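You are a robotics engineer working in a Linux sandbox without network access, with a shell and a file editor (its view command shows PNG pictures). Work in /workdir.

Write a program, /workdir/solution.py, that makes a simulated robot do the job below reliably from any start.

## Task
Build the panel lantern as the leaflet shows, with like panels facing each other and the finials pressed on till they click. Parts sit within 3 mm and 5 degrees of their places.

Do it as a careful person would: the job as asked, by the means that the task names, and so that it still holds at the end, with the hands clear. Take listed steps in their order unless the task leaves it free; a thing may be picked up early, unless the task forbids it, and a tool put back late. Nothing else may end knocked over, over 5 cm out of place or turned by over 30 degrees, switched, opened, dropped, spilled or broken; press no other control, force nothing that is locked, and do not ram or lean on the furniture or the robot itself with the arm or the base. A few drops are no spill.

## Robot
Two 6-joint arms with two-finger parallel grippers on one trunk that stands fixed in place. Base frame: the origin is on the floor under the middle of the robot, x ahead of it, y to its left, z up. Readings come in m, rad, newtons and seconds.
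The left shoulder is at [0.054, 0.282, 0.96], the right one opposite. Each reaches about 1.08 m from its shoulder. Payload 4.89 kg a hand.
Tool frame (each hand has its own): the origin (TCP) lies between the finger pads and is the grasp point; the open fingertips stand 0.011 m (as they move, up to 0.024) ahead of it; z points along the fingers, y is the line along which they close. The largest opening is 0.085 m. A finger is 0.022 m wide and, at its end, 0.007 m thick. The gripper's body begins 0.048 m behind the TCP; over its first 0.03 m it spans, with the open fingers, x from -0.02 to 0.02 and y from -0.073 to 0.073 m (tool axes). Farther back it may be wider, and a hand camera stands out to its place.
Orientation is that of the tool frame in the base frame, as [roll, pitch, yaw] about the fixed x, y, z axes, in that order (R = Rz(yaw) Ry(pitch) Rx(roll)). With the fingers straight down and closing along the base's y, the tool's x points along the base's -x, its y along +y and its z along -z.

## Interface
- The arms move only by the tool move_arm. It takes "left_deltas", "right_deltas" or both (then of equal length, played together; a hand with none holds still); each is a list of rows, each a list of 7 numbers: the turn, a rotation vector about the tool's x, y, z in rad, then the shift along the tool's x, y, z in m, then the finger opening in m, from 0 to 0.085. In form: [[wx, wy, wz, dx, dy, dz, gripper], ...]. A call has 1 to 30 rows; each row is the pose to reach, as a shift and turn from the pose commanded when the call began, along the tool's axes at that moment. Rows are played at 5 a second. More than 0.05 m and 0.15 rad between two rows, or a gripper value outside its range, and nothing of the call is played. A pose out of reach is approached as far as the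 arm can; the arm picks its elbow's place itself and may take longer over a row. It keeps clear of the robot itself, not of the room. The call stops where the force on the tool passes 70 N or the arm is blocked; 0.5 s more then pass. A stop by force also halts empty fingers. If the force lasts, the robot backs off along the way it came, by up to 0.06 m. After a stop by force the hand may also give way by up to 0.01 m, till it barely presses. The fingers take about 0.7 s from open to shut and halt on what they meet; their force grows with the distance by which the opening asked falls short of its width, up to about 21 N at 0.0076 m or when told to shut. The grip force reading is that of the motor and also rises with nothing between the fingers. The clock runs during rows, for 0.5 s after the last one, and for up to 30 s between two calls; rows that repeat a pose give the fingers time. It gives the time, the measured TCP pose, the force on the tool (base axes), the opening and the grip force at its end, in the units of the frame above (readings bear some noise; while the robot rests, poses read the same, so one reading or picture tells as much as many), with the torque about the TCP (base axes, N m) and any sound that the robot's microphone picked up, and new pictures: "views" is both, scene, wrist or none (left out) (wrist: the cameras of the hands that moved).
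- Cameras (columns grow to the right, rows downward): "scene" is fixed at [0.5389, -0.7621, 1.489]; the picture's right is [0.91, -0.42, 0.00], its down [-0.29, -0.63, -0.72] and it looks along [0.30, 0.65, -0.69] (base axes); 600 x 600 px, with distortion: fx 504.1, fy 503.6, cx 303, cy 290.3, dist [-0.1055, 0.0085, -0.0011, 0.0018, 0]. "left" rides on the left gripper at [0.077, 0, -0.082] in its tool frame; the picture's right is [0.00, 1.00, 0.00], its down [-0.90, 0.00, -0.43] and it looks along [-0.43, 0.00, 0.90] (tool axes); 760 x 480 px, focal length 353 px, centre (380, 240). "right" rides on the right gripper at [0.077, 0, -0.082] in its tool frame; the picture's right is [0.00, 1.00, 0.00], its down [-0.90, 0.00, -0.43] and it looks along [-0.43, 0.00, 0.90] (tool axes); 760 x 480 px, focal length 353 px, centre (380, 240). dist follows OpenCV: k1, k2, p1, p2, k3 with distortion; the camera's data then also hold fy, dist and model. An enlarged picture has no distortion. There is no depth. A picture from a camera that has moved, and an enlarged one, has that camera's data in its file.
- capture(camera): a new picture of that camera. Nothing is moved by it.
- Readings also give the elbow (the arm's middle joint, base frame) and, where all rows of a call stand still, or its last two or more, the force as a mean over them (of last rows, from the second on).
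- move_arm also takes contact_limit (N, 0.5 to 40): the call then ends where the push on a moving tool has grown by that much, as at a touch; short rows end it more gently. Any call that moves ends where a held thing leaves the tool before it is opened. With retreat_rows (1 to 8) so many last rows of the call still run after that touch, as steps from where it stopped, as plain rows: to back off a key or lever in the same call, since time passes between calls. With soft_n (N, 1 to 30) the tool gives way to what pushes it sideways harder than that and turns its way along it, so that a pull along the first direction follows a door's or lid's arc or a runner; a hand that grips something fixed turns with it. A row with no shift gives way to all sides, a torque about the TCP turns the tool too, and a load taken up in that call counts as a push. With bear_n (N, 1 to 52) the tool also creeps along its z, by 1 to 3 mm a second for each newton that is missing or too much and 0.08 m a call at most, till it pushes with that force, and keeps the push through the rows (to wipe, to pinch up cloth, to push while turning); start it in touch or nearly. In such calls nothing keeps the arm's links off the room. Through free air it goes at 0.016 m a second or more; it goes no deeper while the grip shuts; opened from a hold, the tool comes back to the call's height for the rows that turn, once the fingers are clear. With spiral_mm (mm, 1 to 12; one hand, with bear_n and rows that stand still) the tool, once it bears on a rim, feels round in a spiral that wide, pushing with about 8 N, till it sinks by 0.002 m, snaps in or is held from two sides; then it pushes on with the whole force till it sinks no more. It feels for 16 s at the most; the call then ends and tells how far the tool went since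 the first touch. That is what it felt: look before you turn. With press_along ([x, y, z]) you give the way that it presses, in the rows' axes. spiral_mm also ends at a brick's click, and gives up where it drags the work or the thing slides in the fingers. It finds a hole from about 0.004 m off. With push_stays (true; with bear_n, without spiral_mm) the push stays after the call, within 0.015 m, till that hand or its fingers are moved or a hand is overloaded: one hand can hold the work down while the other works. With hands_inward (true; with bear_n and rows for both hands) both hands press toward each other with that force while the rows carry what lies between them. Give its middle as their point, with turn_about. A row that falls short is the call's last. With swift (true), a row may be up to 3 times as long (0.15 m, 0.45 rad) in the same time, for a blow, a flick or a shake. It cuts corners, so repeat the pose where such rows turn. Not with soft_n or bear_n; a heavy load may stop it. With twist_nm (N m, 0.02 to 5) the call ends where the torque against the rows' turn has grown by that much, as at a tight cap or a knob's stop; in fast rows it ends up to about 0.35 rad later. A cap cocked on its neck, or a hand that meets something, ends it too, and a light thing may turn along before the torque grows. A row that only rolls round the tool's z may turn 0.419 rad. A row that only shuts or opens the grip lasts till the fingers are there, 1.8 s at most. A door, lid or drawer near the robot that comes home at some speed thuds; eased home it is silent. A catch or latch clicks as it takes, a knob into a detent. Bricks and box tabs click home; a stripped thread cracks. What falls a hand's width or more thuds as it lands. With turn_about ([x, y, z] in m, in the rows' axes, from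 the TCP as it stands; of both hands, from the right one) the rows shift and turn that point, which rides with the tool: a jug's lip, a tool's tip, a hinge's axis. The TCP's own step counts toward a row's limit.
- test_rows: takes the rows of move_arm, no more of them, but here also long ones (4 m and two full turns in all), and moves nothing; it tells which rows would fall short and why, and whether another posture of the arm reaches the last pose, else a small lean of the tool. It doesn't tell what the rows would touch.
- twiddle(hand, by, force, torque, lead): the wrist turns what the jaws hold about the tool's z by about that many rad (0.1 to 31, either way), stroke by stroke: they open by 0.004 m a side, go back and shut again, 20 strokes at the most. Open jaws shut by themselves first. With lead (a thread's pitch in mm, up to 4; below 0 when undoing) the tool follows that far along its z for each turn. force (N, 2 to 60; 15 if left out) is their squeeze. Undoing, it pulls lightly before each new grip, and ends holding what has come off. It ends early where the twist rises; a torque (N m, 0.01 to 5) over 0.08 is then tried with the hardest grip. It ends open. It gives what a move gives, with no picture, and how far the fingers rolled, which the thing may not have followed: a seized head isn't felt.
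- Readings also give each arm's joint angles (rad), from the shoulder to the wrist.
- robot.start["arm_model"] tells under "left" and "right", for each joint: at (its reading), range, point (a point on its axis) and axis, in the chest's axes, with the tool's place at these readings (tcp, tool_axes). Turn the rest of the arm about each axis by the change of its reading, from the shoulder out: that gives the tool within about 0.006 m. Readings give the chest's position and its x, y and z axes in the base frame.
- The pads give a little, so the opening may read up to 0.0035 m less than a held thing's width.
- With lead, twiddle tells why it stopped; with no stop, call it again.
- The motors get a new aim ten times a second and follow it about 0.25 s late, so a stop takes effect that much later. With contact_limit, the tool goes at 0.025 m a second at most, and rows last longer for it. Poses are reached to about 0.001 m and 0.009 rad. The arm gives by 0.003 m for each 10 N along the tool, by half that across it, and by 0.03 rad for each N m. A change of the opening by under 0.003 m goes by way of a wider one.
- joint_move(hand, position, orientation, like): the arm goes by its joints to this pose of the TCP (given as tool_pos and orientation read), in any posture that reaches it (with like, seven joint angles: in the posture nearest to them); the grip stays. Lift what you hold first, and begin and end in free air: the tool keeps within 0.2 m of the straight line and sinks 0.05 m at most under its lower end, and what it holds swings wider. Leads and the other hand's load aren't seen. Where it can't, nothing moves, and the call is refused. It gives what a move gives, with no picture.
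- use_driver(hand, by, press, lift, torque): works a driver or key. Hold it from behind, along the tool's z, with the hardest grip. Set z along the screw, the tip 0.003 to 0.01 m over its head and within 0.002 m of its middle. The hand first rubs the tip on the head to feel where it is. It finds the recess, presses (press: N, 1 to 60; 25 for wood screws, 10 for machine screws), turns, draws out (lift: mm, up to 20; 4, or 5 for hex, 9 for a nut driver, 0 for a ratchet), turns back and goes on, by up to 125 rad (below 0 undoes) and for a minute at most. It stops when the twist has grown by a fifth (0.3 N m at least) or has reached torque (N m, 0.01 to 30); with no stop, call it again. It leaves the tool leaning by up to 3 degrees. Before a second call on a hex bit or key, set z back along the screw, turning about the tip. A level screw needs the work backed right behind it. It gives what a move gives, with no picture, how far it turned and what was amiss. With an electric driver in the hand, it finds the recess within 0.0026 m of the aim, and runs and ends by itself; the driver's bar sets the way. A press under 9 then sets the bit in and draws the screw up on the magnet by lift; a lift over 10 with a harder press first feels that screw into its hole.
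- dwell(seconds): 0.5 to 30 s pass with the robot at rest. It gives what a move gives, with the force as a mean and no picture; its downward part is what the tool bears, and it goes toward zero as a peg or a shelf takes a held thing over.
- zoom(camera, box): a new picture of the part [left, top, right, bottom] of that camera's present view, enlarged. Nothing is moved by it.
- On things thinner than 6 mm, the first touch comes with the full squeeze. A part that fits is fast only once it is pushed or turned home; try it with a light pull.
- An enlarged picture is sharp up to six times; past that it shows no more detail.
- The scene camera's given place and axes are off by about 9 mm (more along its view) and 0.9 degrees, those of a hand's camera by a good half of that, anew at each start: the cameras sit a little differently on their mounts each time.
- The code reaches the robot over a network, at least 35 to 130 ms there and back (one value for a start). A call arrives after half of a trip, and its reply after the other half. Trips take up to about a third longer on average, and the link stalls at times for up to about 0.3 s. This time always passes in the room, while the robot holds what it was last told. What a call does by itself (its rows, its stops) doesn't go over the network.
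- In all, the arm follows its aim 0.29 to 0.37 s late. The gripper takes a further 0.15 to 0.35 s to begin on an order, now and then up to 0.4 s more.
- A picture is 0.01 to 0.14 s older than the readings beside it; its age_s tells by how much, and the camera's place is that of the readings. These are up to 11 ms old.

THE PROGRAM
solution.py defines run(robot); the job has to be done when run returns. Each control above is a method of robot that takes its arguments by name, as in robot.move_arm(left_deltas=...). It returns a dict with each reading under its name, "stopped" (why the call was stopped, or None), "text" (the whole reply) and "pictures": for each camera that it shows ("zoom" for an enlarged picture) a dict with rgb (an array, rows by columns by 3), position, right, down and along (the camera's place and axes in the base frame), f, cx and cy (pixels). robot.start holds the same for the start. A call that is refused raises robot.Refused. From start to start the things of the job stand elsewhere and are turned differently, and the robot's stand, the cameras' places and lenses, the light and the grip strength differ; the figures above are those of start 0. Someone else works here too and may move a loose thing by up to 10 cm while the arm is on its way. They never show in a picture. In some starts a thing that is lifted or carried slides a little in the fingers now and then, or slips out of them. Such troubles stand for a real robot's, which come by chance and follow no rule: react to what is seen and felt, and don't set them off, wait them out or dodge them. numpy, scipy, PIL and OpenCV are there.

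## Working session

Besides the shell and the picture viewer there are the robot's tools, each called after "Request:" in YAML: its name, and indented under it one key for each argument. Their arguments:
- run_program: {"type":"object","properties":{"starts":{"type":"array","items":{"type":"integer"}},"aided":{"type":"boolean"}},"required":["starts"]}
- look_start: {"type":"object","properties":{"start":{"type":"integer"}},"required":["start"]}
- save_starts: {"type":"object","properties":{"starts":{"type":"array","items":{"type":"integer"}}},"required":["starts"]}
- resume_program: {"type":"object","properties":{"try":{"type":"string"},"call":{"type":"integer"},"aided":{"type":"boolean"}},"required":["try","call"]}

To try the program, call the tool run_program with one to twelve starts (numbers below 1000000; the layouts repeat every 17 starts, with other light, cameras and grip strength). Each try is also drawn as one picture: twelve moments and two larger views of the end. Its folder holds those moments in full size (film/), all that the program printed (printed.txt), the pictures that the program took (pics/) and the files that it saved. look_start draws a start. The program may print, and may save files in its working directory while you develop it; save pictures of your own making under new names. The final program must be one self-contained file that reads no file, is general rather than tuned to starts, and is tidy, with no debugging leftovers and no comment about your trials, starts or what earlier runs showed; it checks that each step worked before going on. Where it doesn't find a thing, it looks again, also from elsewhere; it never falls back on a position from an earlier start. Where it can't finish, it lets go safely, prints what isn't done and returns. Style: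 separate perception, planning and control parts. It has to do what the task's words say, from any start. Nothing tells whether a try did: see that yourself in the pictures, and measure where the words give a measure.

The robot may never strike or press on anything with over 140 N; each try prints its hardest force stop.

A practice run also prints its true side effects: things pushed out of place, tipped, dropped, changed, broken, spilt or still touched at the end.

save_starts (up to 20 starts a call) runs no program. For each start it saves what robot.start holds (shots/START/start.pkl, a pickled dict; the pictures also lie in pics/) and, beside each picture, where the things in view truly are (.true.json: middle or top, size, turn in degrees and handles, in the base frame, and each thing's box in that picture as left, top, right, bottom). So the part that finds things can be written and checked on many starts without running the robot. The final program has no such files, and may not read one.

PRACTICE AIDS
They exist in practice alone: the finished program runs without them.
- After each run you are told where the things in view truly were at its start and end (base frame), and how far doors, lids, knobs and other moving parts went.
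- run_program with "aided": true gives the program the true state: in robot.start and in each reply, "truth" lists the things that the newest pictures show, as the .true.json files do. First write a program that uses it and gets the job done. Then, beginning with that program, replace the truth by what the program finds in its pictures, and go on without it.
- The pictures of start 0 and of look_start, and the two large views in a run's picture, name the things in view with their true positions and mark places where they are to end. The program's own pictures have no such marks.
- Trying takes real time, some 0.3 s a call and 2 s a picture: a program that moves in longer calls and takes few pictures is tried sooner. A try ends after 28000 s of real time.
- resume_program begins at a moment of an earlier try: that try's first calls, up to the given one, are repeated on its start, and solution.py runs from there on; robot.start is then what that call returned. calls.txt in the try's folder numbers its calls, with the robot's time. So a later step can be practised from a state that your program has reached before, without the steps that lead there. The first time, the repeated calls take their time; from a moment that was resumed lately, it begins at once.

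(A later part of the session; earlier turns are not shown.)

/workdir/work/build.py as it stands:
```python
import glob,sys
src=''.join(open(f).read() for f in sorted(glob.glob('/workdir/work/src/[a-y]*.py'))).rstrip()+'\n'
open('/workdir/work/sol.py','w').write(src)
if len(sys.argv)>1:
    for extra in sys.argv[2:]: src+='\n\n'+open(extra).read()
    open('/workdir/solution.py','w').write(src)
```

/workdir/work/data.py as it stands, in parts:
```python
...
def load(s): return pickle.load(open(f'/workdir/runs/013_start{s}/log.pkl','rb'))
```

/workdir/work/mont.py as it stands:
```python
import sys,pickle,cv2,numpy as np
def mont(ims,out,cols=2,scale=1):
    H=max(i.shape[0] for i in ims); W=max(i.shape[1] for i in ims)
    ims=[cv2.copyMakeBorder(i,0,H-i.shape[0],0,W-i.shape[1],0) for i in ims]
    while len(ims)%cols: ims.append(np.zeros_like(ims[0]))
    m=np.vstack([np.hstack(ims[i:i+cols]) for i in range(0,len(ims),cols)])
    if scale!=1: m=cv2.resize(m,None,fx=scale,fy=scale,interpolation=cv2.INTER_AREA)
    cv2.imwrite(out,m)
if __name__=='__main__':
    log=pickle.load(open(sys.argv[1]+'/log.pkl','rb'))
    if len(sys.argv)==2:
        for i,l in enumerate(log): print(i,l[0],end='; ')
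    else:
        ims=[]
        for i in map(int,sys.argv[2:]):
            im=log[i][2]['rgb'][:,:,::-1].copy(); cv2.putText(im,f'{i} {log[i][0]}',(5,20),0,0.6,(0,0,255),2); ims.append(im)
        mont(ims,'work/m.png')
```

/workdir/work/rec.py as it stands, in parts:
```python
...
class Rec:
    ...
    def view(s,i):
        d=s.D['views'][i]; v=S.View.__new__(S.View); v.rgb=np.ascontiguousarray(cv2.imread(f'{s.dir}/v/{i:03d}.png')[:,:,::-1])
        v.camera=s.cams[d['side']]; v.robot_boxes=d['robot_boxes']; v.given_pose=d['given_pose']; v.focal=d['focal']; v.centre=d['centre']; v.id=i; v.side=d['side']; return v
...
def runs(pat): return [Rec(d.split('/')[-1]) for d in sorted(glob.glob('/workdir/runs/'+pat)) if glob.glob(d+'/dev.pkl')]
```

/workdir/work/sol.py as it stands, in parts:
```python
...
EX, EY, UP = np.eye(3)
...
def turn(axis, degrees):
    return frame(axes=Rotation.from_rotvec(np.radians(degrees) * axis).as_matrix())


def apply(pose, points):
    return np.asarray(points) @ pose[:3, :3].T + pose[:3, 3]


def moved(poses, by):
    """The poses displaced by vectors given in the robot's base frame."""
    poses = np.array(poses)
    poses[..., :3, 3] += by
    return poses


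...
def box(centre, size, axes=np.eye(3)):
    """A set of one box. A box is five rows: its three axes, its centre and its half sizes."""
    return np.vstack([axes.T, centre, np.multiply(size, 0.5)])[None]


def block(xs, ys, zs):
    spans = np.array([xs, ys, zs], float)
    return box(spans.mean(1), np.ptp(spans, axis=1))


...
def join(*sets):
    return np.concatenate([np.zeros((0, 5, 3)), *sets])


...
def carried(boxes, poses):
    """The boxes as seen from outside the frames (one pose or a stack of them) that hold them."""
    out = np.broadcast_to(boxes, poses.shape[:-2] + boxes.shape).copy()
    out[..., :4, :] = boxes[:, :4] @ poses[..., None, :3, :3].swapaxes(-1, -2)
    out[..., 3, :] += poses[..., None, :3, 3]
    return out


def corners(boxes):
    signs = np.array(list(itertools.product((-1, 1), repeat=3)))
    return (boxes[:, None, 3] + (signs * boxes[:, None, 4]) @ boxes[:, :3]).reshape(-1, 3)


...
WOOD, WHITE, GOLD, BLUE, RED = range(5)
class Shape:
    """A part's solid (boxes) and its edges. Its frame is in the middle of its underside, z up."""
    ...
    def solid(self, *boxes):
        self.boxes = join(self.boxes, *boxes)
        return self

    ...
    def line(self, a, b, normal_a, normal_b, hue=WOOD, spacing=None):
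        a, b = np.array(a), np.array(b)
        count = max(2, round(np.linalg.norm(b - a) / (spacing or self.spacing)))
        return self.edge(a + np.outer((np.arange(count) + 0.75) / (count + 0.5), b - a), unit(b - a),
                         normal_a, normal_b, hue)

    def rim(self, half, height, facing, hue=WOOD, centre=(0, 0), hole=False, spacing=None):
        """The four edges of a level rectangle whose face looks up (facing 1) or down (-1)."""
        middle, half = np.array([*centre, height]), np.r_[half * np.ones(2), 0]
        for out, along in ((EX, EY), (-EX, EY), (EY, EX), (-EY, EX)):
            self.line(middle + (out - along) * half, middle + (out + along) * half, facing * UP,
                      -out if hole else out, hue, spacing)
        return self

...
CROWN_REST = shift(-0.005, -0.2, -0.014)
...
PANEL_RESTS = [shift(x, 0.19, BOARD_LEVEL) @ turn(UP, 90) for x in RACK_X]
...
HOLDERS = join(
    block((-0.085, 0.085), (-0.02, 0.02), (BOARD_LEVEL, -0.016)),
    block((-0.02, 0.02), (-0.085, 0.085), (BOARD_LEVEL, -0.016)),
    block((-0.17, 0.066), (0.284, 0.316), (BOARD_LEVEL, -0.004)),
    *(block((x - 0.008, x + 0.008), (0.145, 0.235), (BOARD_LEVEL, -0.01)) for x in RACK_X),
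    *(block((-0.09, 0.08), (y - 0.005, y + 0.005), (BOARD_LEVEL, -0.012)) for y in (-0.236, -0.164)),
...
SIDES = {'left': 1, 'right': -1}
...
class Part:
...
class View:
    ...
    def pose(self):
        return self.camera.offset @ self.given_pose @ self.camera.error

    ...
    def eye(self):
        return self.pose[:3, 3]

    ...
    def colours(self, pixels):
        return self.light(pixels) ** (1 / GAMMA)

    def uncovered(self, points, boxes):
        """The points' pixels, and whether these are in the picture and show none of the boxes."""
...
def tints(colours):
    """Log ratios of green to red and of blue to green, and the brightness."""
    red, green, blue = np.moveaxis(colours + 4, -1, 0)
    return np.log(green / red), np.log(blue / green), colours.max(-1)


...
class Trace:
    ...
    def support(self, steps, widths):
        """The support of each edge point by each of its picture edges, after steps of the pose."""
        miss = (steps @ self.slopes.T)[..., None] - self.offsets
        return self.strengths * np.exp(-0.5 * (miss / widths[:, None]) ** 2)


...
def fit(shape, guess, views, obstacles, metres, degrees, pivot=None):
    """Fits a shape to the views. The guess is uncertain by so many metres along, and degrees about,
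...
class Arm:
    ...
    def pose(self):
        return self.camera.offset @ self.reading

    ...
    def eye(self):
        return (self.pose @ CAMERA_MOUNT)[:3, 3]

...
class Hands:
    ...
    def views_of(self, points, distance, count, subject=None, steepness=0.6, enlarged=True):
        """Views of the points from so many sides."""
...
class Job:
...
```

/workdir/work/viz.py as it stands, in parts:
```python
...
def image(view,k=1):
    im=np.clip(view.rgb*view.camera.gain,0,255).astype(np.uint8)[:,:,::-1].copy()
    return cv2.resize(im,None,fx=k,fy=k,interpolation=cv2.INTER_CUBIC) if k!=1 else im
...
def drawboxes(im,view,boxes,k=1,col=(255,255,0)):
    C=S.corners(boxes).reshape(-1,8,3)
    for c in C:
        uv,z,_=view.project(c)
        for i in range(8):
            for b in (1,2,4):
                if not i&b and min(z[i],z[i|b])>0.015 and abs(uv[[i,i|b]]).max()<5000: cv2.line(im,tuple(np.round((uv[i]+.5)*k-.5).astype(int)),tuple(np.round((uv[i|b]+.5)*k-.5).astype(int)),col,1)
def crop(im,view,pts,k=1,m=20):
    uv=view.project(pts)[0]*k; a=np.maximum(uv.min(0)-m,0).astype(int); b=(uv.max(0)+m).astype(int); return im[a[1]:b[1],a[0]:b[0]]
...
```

View /workdir/work/m.png

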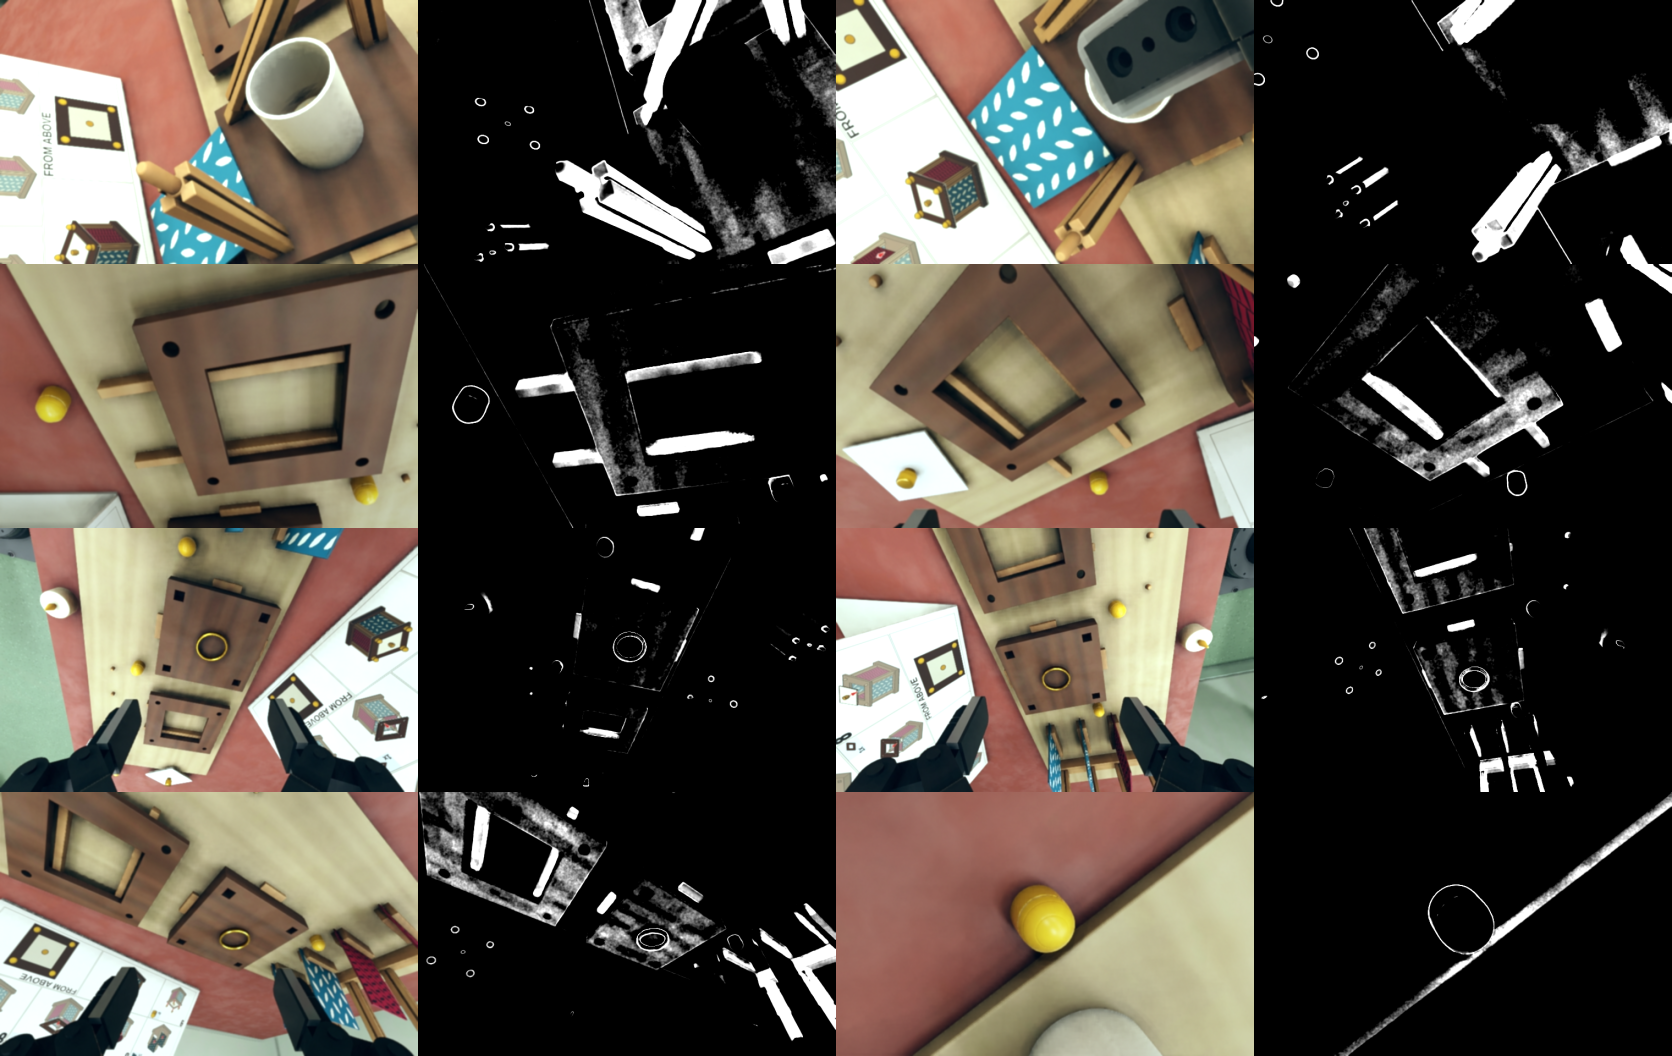

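```bash
cd /workdir/work; cat > t_brown2.py <<'E'
from rec import *
from sol import *
rng=np.random.default_rng(0)
for r in runs('02*'):
    out={'crown':[],'table':[]}
    for i in range(2,10):
        v=r.view(i); v.rgb=cv2.GaussianBlur(v.rgb,(0,0),1)
        p=rng.uniform(-0.07,0.07,(400,2)); p=p[abs(p).max(1)>0.047]; P=apply(r.site@CROWN_REST,np.c_[p,np.full(len(p),0.01)])
        px,ok=v.uncovered(P[None],join()); out['crown']+=list(v.colours(px)[ok])
        P=apply(r.site,np.c_[rng.choice([-1,1],300)*0.16-0.05+rng.uniform(-0.01,0.01,300),rng.uniform(-0.4,0.4,300),np.full(300,-0.038)])
        px,ok=v.uncovered(P[None],join()); c=v.colours(px)[ok]; out['table']+=list(c[tints(c)[0]<-0.25])
    s=r.name[4:]
    for k,c in out.items():
        g,b,vv=tints(np.array(c)); s+=' | %s g%s b%s v%s'%(k,*[np.round(np.percentile(x,[8,50,92])*m).astype(int) for x,m in ((g,100),(b,100),(vv,1))])
    print(s)
E
python3 t_brown2.py
```

```text
start0 | crown g[-34 -30 -24] b[-31 -27 -21] v[100 123 138] | table g[-63 -41 -29] b[-29 -11  32] v[ 99 137 180]
start12 | crown g[-33 -28 -21] b[-31 -27 -21] v[105 138 164] | table g[-51 -41 -28] b[-30 -13  -8] v[117 158 199]
start13 | crown g[-33 -28 -23] b[-28 -24 -18] v[ 88 116 135] | table g[-51 -41 -28] b[-26 -10  -7] v[108 155 190]
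start8 | crown g[-35 -29 -22] b[-31 -27 -21] v[115 140 160] | table g[-53 -41 -30] b[-29 -13  -9] v[124 165 201]
start17 | crown g[-34 -30 -25] b[-31 -27 -21] v[102 120 135] | table g[-56 -41 -28] b[-28 -10  -4] v[100 145 183]
start18 | crown g[-33 -28 -19] b[-31 -26 -20] v[113 136 155] | table g[-52 -42 -29] b[-29 -14  -8] v[120 163 194]
start21 | crown g[-34 -29 -23] b[-31 -27 -20] v[ 99 127 149] | table g[-51 -41 -29] b[-29 -12  -8] v[120 157 189]
start22 | crown g[-31 -26 -19] b[-28 -24 -17] v[ 99 118 136] | table g[-52 -40 -28] b[-27 -10  -6] v[ 99 144 177]
start24 | crown g[-34 -29 -21] b[-33 -29 -22] v[119 145 167] | table g[-52 -40 -29] b[-31 -15  -8] v[129 172 218]
start25 | crown g[-31 -26 -19] b[-28 -25 -19] v[107 136 150] | table g[-53 -41 -28] b[-27 -10  -6] v[116 155 199]
start28 | crown g[-35 -31 -25] b[-34 -28 -20] v[ 99 128 152] | table g[-53 -42 -30] b[-32 -14  -6] v[114 149 189]
start31 | crown g[-32 -27 -21] b[-30 -26 -20] v[101 124 144] | table g[-52 -40 -28] b[-29 -11  -8] v[108 143 187]
start32 | crown g[-35 -29 -21] b[-31 -27 -21] v[104 128 152] | table g[-53 -40 -29] b[-29 -13  -7] v[115 156 194]
start33 | crown g[-33 -27 -19] b[-33 -27 -21] v[105 123 141] | table g[-50 -41 -28] b[-30 -14 -10] v[102 145 172]
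```

```bash
cd /workdir/work; tail -5 ../runs/021_start22/calls.txt | cut -c1-200; head -3 ../runs/021_start22/calls.txt | cut -c1-200; cat viz.py | head -40; cat > x_rack.py <<'E'
def _from_final(robot,name):
    D=_pk.load(open('/workdir/runs/%s/dev.pkl'%name,'rb')); SH={s.name:s for s in globals().values() if isinstance(s,Shape)}
    st=dict(robot.start); st['pictures']={k:dict(rgb=np.zeros((480,760,3)),cx=380,cy=240,f=353) for k in SIDES}; robot.start=st
    j=Job(robot); sc=j.scene; sc.site=sc.base.pose=D['site']; sc.unexplored=join(); sc.parts=[sc.base]+[Part(SH[n],p) for n,p in D['parts'] if n!='base']
    for k,a in j.hands.arms.items(): a.camera.gain,a.camera.error,a.camera.offset=D['cams'][k]
    return j
def _run(robot):
    j=_from_final(robot,'021_start22'); sc=j.scene
    for c,s,d,n in (((-0.085,0.19,-0.015),(0.1,0.11,0.03),0.2,4),((-0.05,0.25,-0.015),(0.25,0.2,0.03),0.25,3),((-0.03,-0.2,-0.015),(0.25,0.2,0.03),0.25,3),((-0.25,0,-0.038),(0.1,0.5,0.01),0.3,2)):
        j.hands.views_of(apply(sc.site,corners(box(c,s))),d,n,steepness=0.4)
E
python3 build.py x dev.py x_rack.py
```

```text
384 922.9 s zoom
385 924.5 s move_arm
386 924.5 s zoom
387 931.4 s move_arm
388 937.0 s move_arm
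1 2.4 s move_arm
2 2.5 s zoom
3 5.2 s move_arm
import sys; sys.path.insert(0,'/workdir/work')
import numpy as np,cv2
import sol as S
from mont import mont
def image(view,k=1):
    im=np.clip(view.rgb*view.camera.gain,0,255).astype(np.uint8)[:,:,::-1].copy()
    return cv2.resize(im,None,fx=k,fy=k,interpolation=cv2.INTER_CUBIC) if k!=1 else im
def draw(im,view,shape,pose,obst=None,k=1,col=(0,255,0)):
    P,N,h,o=shape.outline(S.apply(np.linalg.inv(pose),view.eye)); P=S.apply(pose,P)
    uv,_,ins=view.project(P); ok=ins&~S.hidden(view.eye,P,S.join(S.join() if obst is None else obst,view.robot_boxes,S.carried(shape.boxes,pose)))
    for p,oo in zip(uv[ok],o[ok]): cv2.circle(im,tuple(np.round(((p+.5)*k-.5)*16).astype(int)),16,col if oo else (255,0,255),-1,cv2.LINE_AA,4)
def drawboxes(im,view,boxes,k=1,col=(255,255,0)):
    C=S.corners(boxes).reshape(-1,8,3)
    for c in C:
        uv,z,_=view.project(c)
        for i in range(8):
            for b in (1,2,4):
                if not i&b and min(z[i],z[i|b])>0.015 and abs(uv[[i,i|b]]).max()<5000: cv2.line(im,tuple(np.round((uv[i]+.5)*k-.5).astype(int)),tuple(np.round((uv[i|b]+.5)*k-.5).astype(int)),col,1)
def crop(im,view,pts,k=1,m=20):
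    uv=view.project(pts)[0]*k; a=np.maximum(uv.min(0)-m,0).astype(int); b=(uv.max(0)+m).astype(int); return im[a[1]:b[1],a[0]:b[0]]
def support(im,view,shape,pose,obst,k=1):
    P,N,h,o=shape.outline(S.apply(np.linalg.inv(pose),view.eye)); P=S.apply(pose,P)
    uv,_,ins=view.project(P,4); ok=ins&~S.hidden(view.eye,P,S.join(obst,view.robot_boxes,S.carried(shape.boxes,pose)))
    t=S.trace(shape,pose,view,obst,pose,np.full(6,1e-4),1)
    if t is None: return
    sup=t.support(np.zeros(6),1.6*t.blur).max(1)
    for p,q in zip(uv[ok],sup): cv2.circle(im,tuple(np.round(((p+.5)*k-.5)*16).astype(int)),24,(0,int(255*min(1,q*1.3)),int(255*(1-q))),-1,cv2.LINE_AA,4)
def panel(view,parts,obst,size=380,boxes=None):
    pts=np.vstack([p.points for p in parts[:1]]); uv=np.clip(view.project(pts)[0],0,[760,480]); k=min(4,size/(np.ptp(uv,axis=0).max()+8))
    im=image(view,k)
    for p in parts: support(im,view,p.shape,p.pose,S.join(obst,*[q.boxes for q in parts if q is not p]),k)
    if boxes is not None: drawboxes(im,view,boxes,k)
    c=(uv.min(0)+uv.max(0))/2*k; return cv2.getRectSubPix(im,(size,size),(float(c[0]),float(c[1])))
```

Request:
resume_program:
  try: "021_start22"
  call: 388
  aided: true

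```text
start 22: the program ran to its end; ended at 992 s after 25 calls; force stops 0; side effects: none; picture: runs/022_start22/film.png
truly, at the start (base frame, m): battery candle middle [0.678, -0.179, 0.773], turned 141.0 degrees; opal chimney middle [0.825, -0.264, 0.789], turned 109.0 degrees; grooved post middle [0.719, 0.4, 0.835], turned -90.0 degrees; grooved post middle [0.784, 0.4, 0.835], turned -90.0 degrees; grooved post middle [0.849, 0.4, 0.835], turned -90.0 degrees; grooved post middle [0.914, 0.4, 0.835], turned -90.0 degrees; fabric panel middle [0.85, 0.29, 0.811], turned -90.0 degrees; fabric panel middle [0.718, 0.29, 0.812], turned -90.0 degrees; fabric panel middle [0.915, 0.29, 0.811], turned -90.0 degrees; fabric panel middle [0.785, 0.29, 0.811], turned -90.0 degrees; crown frame middle [0.864, -0.1, 0.769], turned -90.0 degrees; opal diffuser middle [0.932, -0.28, 0.765], turned -115.0 degrees; finial middle [0.815, 0.236, 0.764], turned 19.0 degrees; finial middle [0.651, -0.297, 0.752], turned 78.0 degrees; finial middle [0.649, -0.057, 0.752], turned -37.0 degrees; finial middle [0.804, -0.325, 0.752], turned 152.0 degrees
truly, at the end (base frame, m): battery candle middle [0.885, 0.102, 0.799], turned 154.0 degrees; opal chimney middle [0.885, 0.101, 0.815], turned 121.0 degrees; grooved post middle [0.825, 0.044, 0.839], turned -92.0 degrees; grooved post middle [1.02, 0.047, 0.766], turned -85.0 degrees; grooved post middle [0.827, 0.161, 0.839], turned -92.0 degrees; grooved post middle [0.945, 0.158, 0.839], turned -94.0 degrees; fabric panel middle [0.875, 0.292, 0.811], turned -92.0 degrees; fabric panel middle [0.741, 0.25, 0.811], turned -92.0 degrees; fabric panel middle [0.94, 0.29, 0.811], turned -92.0 degrees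; fabric panel middle [0.887, 0.177, 0.8], turned -14.0 degrees; crown frame middle [0.878, 0.104, 0.916], turned -84.0 degrees; opal diffuser middle [0.935, -0.28, 0.765], turned -117.0 degrees; finial middle [0.836, 0.24, 0.764], turned 17.0 degrees; finial middle [0.656, -0.297, 0.752], turned 76.0 degrees; finial middle [0.64, -0.086, 0.752], turned -38.0 degrees; finial middle [0.808, 0.155, 0.943], turned 76.0 degrees
t 991 s, cpu 10 s, 12 views, 25 calls, 121 MB
```

```bash
cd /workdir/work; python3 -c "
from rec import *
from sol import *
r=Rec('022_start22'); ims=[]
for i in range(12):
    v=r.view(i); im=viz.image(v); viz.drawboxes(im,v,carried(HOLDERS,r.site)); ims.append(cv2.resize(im,None,fx=0.7,fy=0.7,interpolation=cv2.INTER_AREA))
cv2.imwrite('m.png',np.vstack([np.hstack(ims[k:k+3]) for k in range(0,12,3)]))
"
```

```text
(no output)
```

View /workdir/work/m.png

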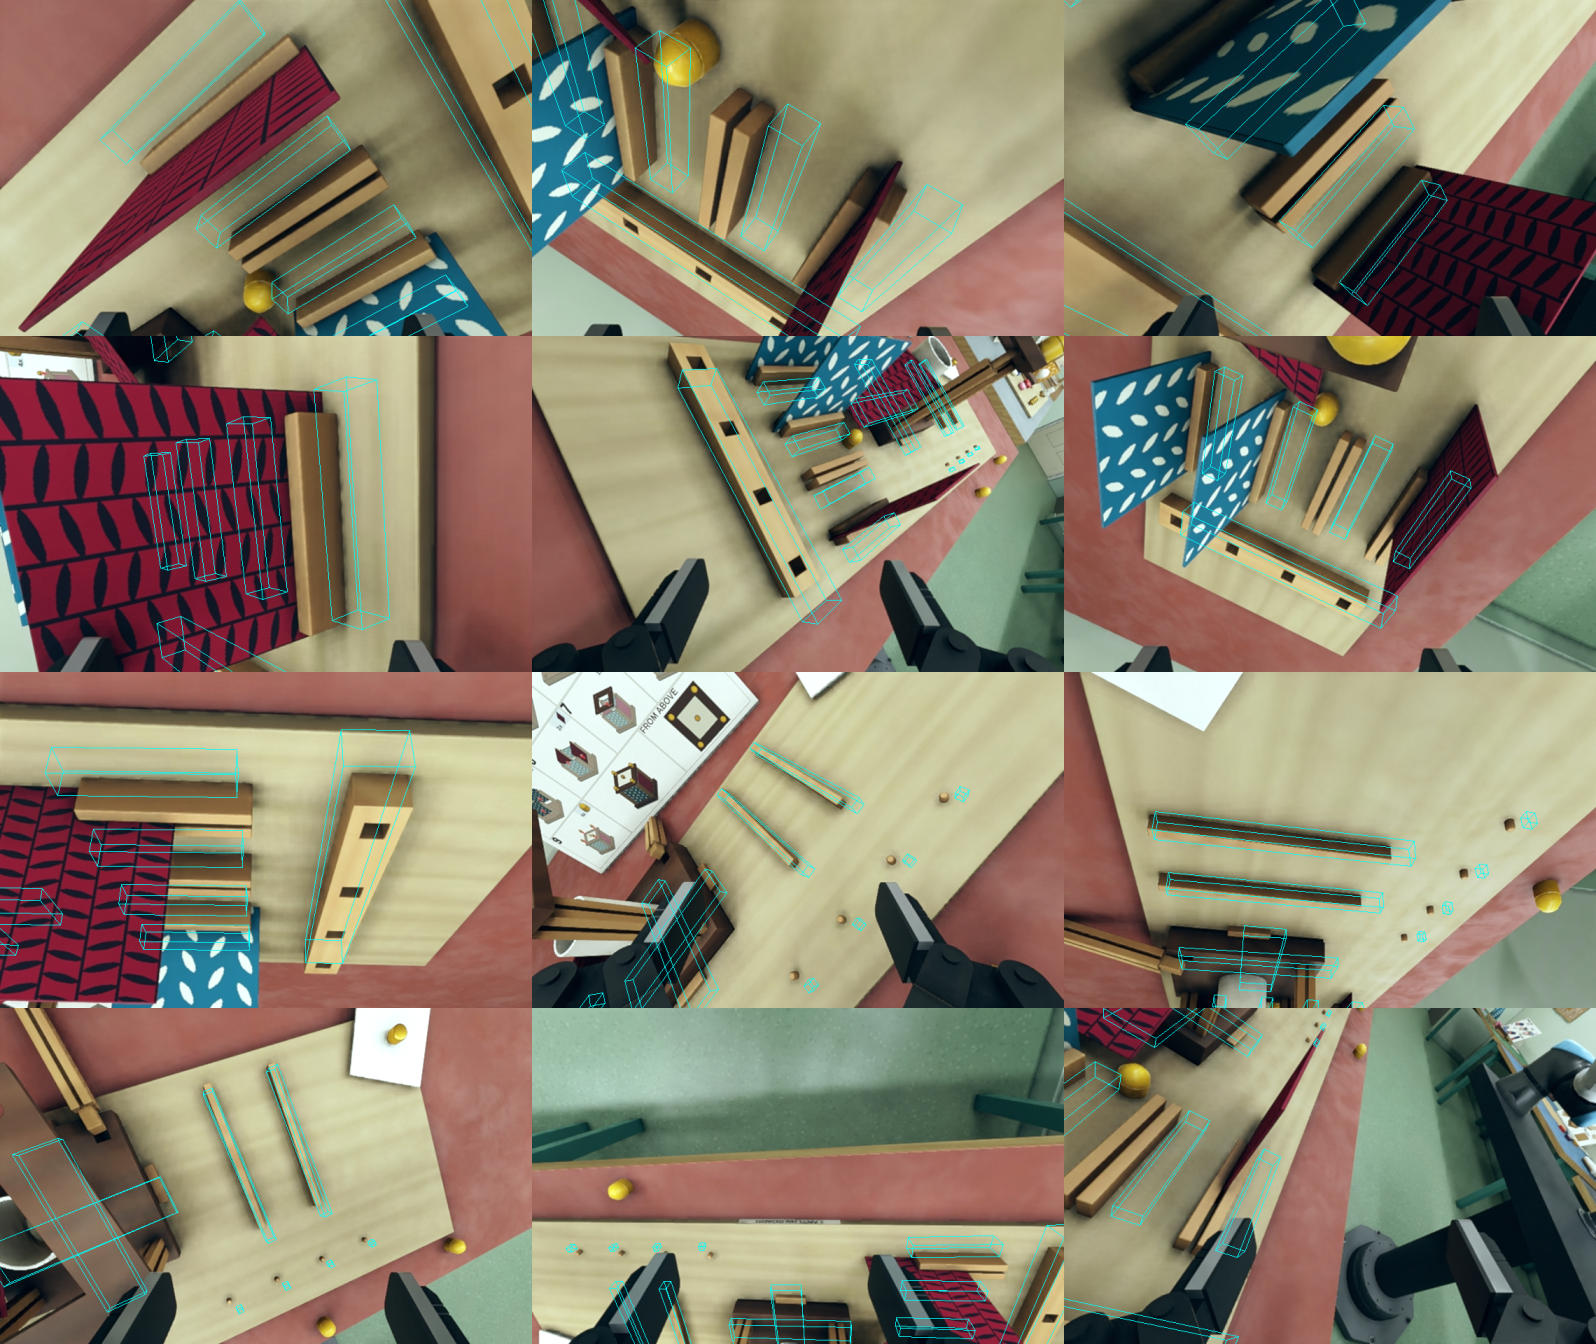

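```bash
cd /workdir/runs/022_start22; ls . film | head -40; cat printed.txt | head; head -5 calls.txt; tail -3 calls.txt; head -8 log.txt | cut -c1-200; python3 -c "
import pickle,numpy as np
for n in ('021_start22','022_start22'):
    D=pickle.load(open('/workdir/runs/%s/dev.pkl'%n,'rb'))
    for i in (0,-1): print(n,i,[(t['name'][:12],t['centre'],t.get('yaw')) for t in D['truth'][i]][:6])
"
```

```text
.:
calls.txt
dev.pkl
film
film.png
log.txt
pics
printed.txt
solution.py
v

film:
00_0s.png
01_37s.png
02_79s.png
03_122s.png
04_157s.png
05_236s.png
06_302s.png
07_422s.png
08_527s.png
09_733s.png
10_862s.png
11_992s.png
t 991 s, cpu 10 s, 12 views, 25 calls, 121 MB
1 2.4 s move_arm
2 2.5 s zoom
3 5.2 s move_arm
4 5.3 s zoom
5 8.9 s move_arm
411 986.3 s zoom
412 991.4 s move_arm
413 991.5 s zoom
 928.3  #1 l 14 rows [-79.6 187.5  95.4] e [1.  0.9 1.5] 0.19 F [-1.2 -0.2  0.1] w85.2 sl189   
 928.3  view 0 l f546 eye [-148.   247.3  169.3]
 934.9  #3 l 25 rows [-125.1  141.8   73.7] e [ 0.5 -0.2 -0.3] 0.20 F [ 0.3  0.3 -0.2] w85.2 sl197   
 934.9  view 1 l f584 eye [-118.9   27.9  100.7]
 941.5  #5 l 24 rows [-60.8 258.9  66.8] e [ 1.5  0.4 -0.2] 0.15 F [-0.5 -0.4  0.6] w85.2 sl75   
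 941.5  view 2 l f531 eye [ 33.5 258.1 135. ]
 947.8  #7 l 24 rows [-163.2  234.7   46. ] e [0.4 0.1 0.1] 0.39 F [ 0.3 -0.7 -0.4] w85.2 sl129   
 947.8  view 3 l f556 eye [-252.6  178.6   96.5]
021_start22 0 [('battery cand', [0.678, -0.179, 0.773], 141.0), ('opal chimney', [0.825, -0.264, 0.789], 109.0), ('grooved post', [0.719, 0.4, 0.835], -90.0), ('grooved post', [0.784, 0.4, 0.835], -90.0), ('grooved post', [0.849, 0.4, 0.835], -90.0), ('grooved post', [0.914, 0.4, 0.835], -90.0)]
021_start22 -1 [('battery cand', [0.868, 0.1, 0.799], 156.0), ('opal chimney', [0.868, 0.1, 0.815], 125.0), ('grooved post', [0.811, 0.041, 0.839], -91.0), ('grooved post', [0.927, 0.042, 0.839], -90.0), ('grooved post', [0.811, 0.158, 0.839], -90.0), ('grooved post', [0.927, 0.157, 0.839], -89.0)]
022_start22 0 [('battery cand', [0.885, 0.102, 0.799], 154.0), ('opal chimney', [0.885, 0.101, 0.815], 121.0), ('grooved post', [0.825, 0.044, 0.839], -92.0), ('grooved post', [1.02, 0.047, 0.766], -85.0), ('grooved post', [0.827, 0.161, 0.839], -92.0), ('grooved post', [0.945, 0.158, 0.839], -94.0)]
022_start22 -1 [('battery cand', [0.885, 0.102, 0.799], 154.0), ('opal chimney', [0.885, 0.101, 0.815], 121.0), ('grooved post', [0.825, 0.044, 0.839], -92.0), ('grooved post', [1.02, 0.047, 0.766], -85.0), ('grooved post', [0.827, 0.161, 0.839], -92.0), ('grooved post', [0.945, 0.158, 0.839], -94.0)]
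```

View /workdir/runs/022_start22/film.png

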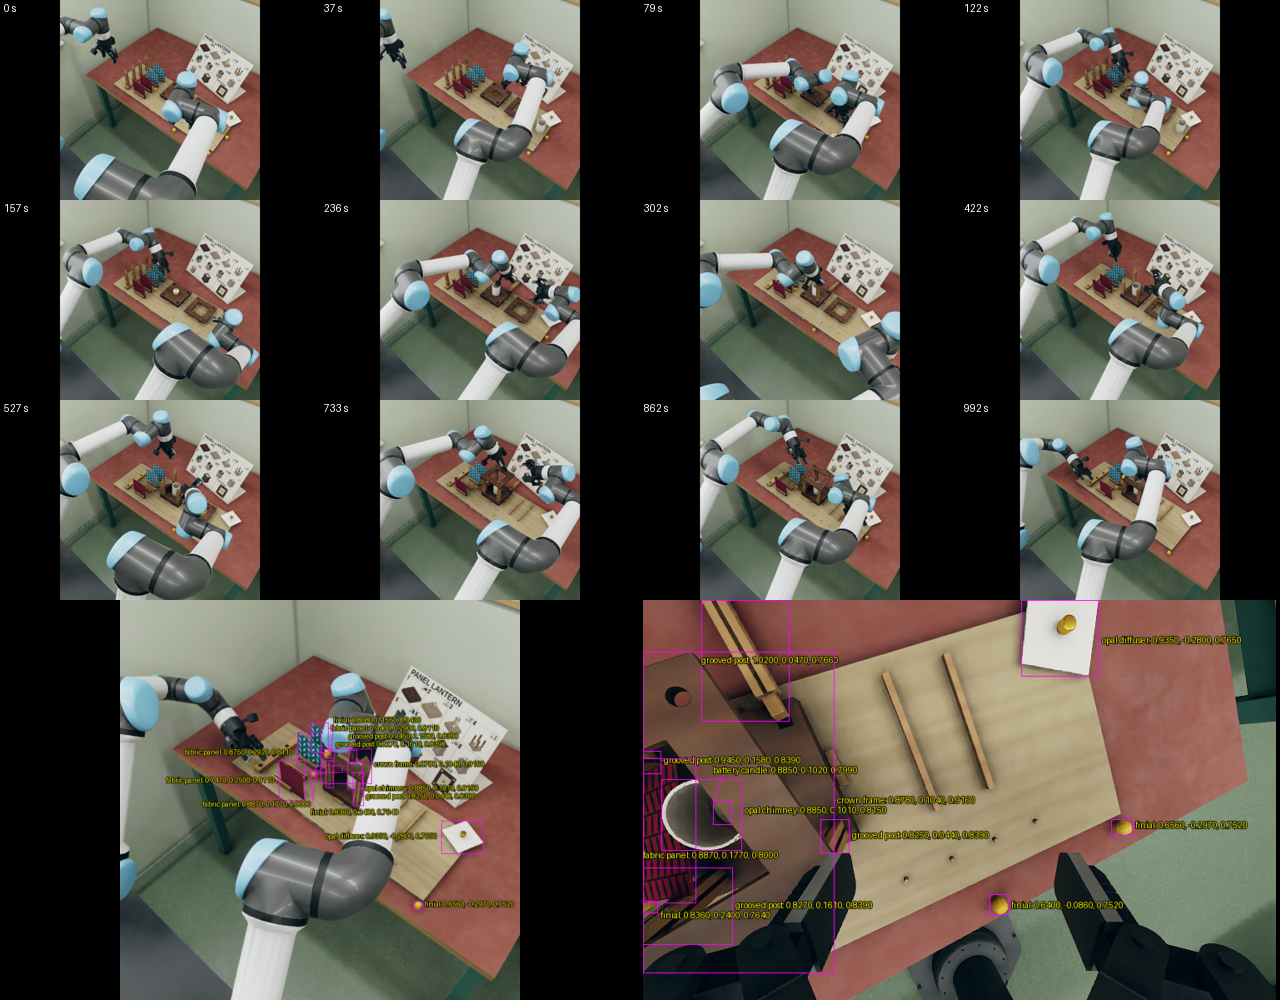

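```bash
cd /workdir/work; cat > t_rail.py <<'E'
from rec import *
from sol import *
def rail(h,w,g,L):
    s=Shape('rail',WOOD,2,0.003)
    for sg in (-1,1):
        c=(0,sg*(g/2+w/2)); s.rim(np.array([L/2,w/2]),h,1,centre=c); s.rim(np.array([L/2,w/2]),0,-1,centre=c)
        s.solid(block((-L/2,L/2),(c[1]-w/2,c[1]+w/2),(0,h)))
        for sx,sy in itertools.product((-1,1),repeat=2): s.line((sx*L/2,c[1]+sy*w/2,0),(sx*L/2,c[1]+sy*w/2,h),sx*EX,sy*EY,spacing=0.001)
    return s
r=Rec('022_start22'); V=[r.view(i) for i in (0,1,2,11,4,5)]
site=moved(r.site@turn(UP,-2),(0.0165,0.0015,0))
P=site@PANEL_RESTS[1]
f=fit(rail(0.02,0.007,0.004,0.09),P,V,join(),0.002,0.7); P=f.pose; print(f.score)
def sc(p):
    return fit(rail(*p),moved(P,(0,0,0.02-p[0])),V,join(),0.0005,0.3)
p=[0.02,0.007,0.004,0.09]
for it in range(2):
  for j,vals in ((3,np.arange(80,100,1)),(0,np.arange(14,28,1)),(1,np.arange(5,9,0.5)),(2,np.arange(2.8,5.5,0.3))):
    res=[]
    for v in vals:
        q=list(p); q[j]=v/1000; res.append(sc(q).score)
    p[j]=float(vals[np.argmax(res)]/1000); print(j,p,np.round(100*np.array(res)))
f=sc(p); print((np.linalg.solve(site,f.pose))[:3,3]*1000,f.score)
ims=[]
for v in V[:4]:
    im=viz.image(v); viz.support(im,v,rail(*p),f.pose,join()); ims.append(viz.crop(im,v,Part(rail(*p),f.pose).points,m=30)); ims[-1]=cv2.resize(ims[-1],(400,400))
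cv2.imwrite('m.png',np.hstack(ims))
# table edge
v=r.view(10); px=np.array([[60,222],[700,187]])/1.0
for q in px:
    d=v.pose[:3,:3]@np.r_[(q-v.centre)/v.focal,1]; p=v.eye+d*(r.site[2,3]-0.038-v.eye[2])/d[2]; print('edge',p)
E
python3 t_rail.py
```

```text
0.6991889304201971
3 [0.02, 0.007, 0.004, 0.09] [54. 55. 55. 56. 58. 58. 62. 63. 66. 69. 70. 69. 67. 64. 61. 59. 58. 60. 58. 56.]
0 [0.022, 0.007, 0.004, 0.09] [69. 68. 67. 66. 67. 68. 70. 71. 71. 71. 70. 69. 69. 69.]
1 [0.022, 0.0075, 0.004, 0.09] [46. 47. 54. 63. 71. 72. 65. 57.]
2 [0.022, 0.0075, 0.003999999999999999, 0.09] [63. 67. 70. 72. 72. 71. 68. 64. 60. 57.]
3 [0.022, 0.0075, 0.003999999999999999, 0.09] [56. 56. 58. 59. 61. 62. 65. 66. 70. 72. 72. 70. 67. 64. 61. 58. 61. 59. 56. 54.]
0 [0.021, 0.0075, 0.003999999999999999, 0.09] [69. 68. 68. 68. 70. 71. 73. 73. 72. 71. 71. 71. 70. 69.]
1 [0.021, 0.0075, 0.003999999999999999, 0.09] [47. 48. 53. 63. 71. 73. 66. 56.]
2 [0.021, 0.0075, 0.003999999999999999, 0.09] [63. 67. 70. 72. 73. 72. 69. 65. 61. 58.]
[-84.9 190.7 -25.4] 0.7289335991825849
edge [ 0.6 -0.1  0.7]
edge [0.6 0.3 0.7]
```

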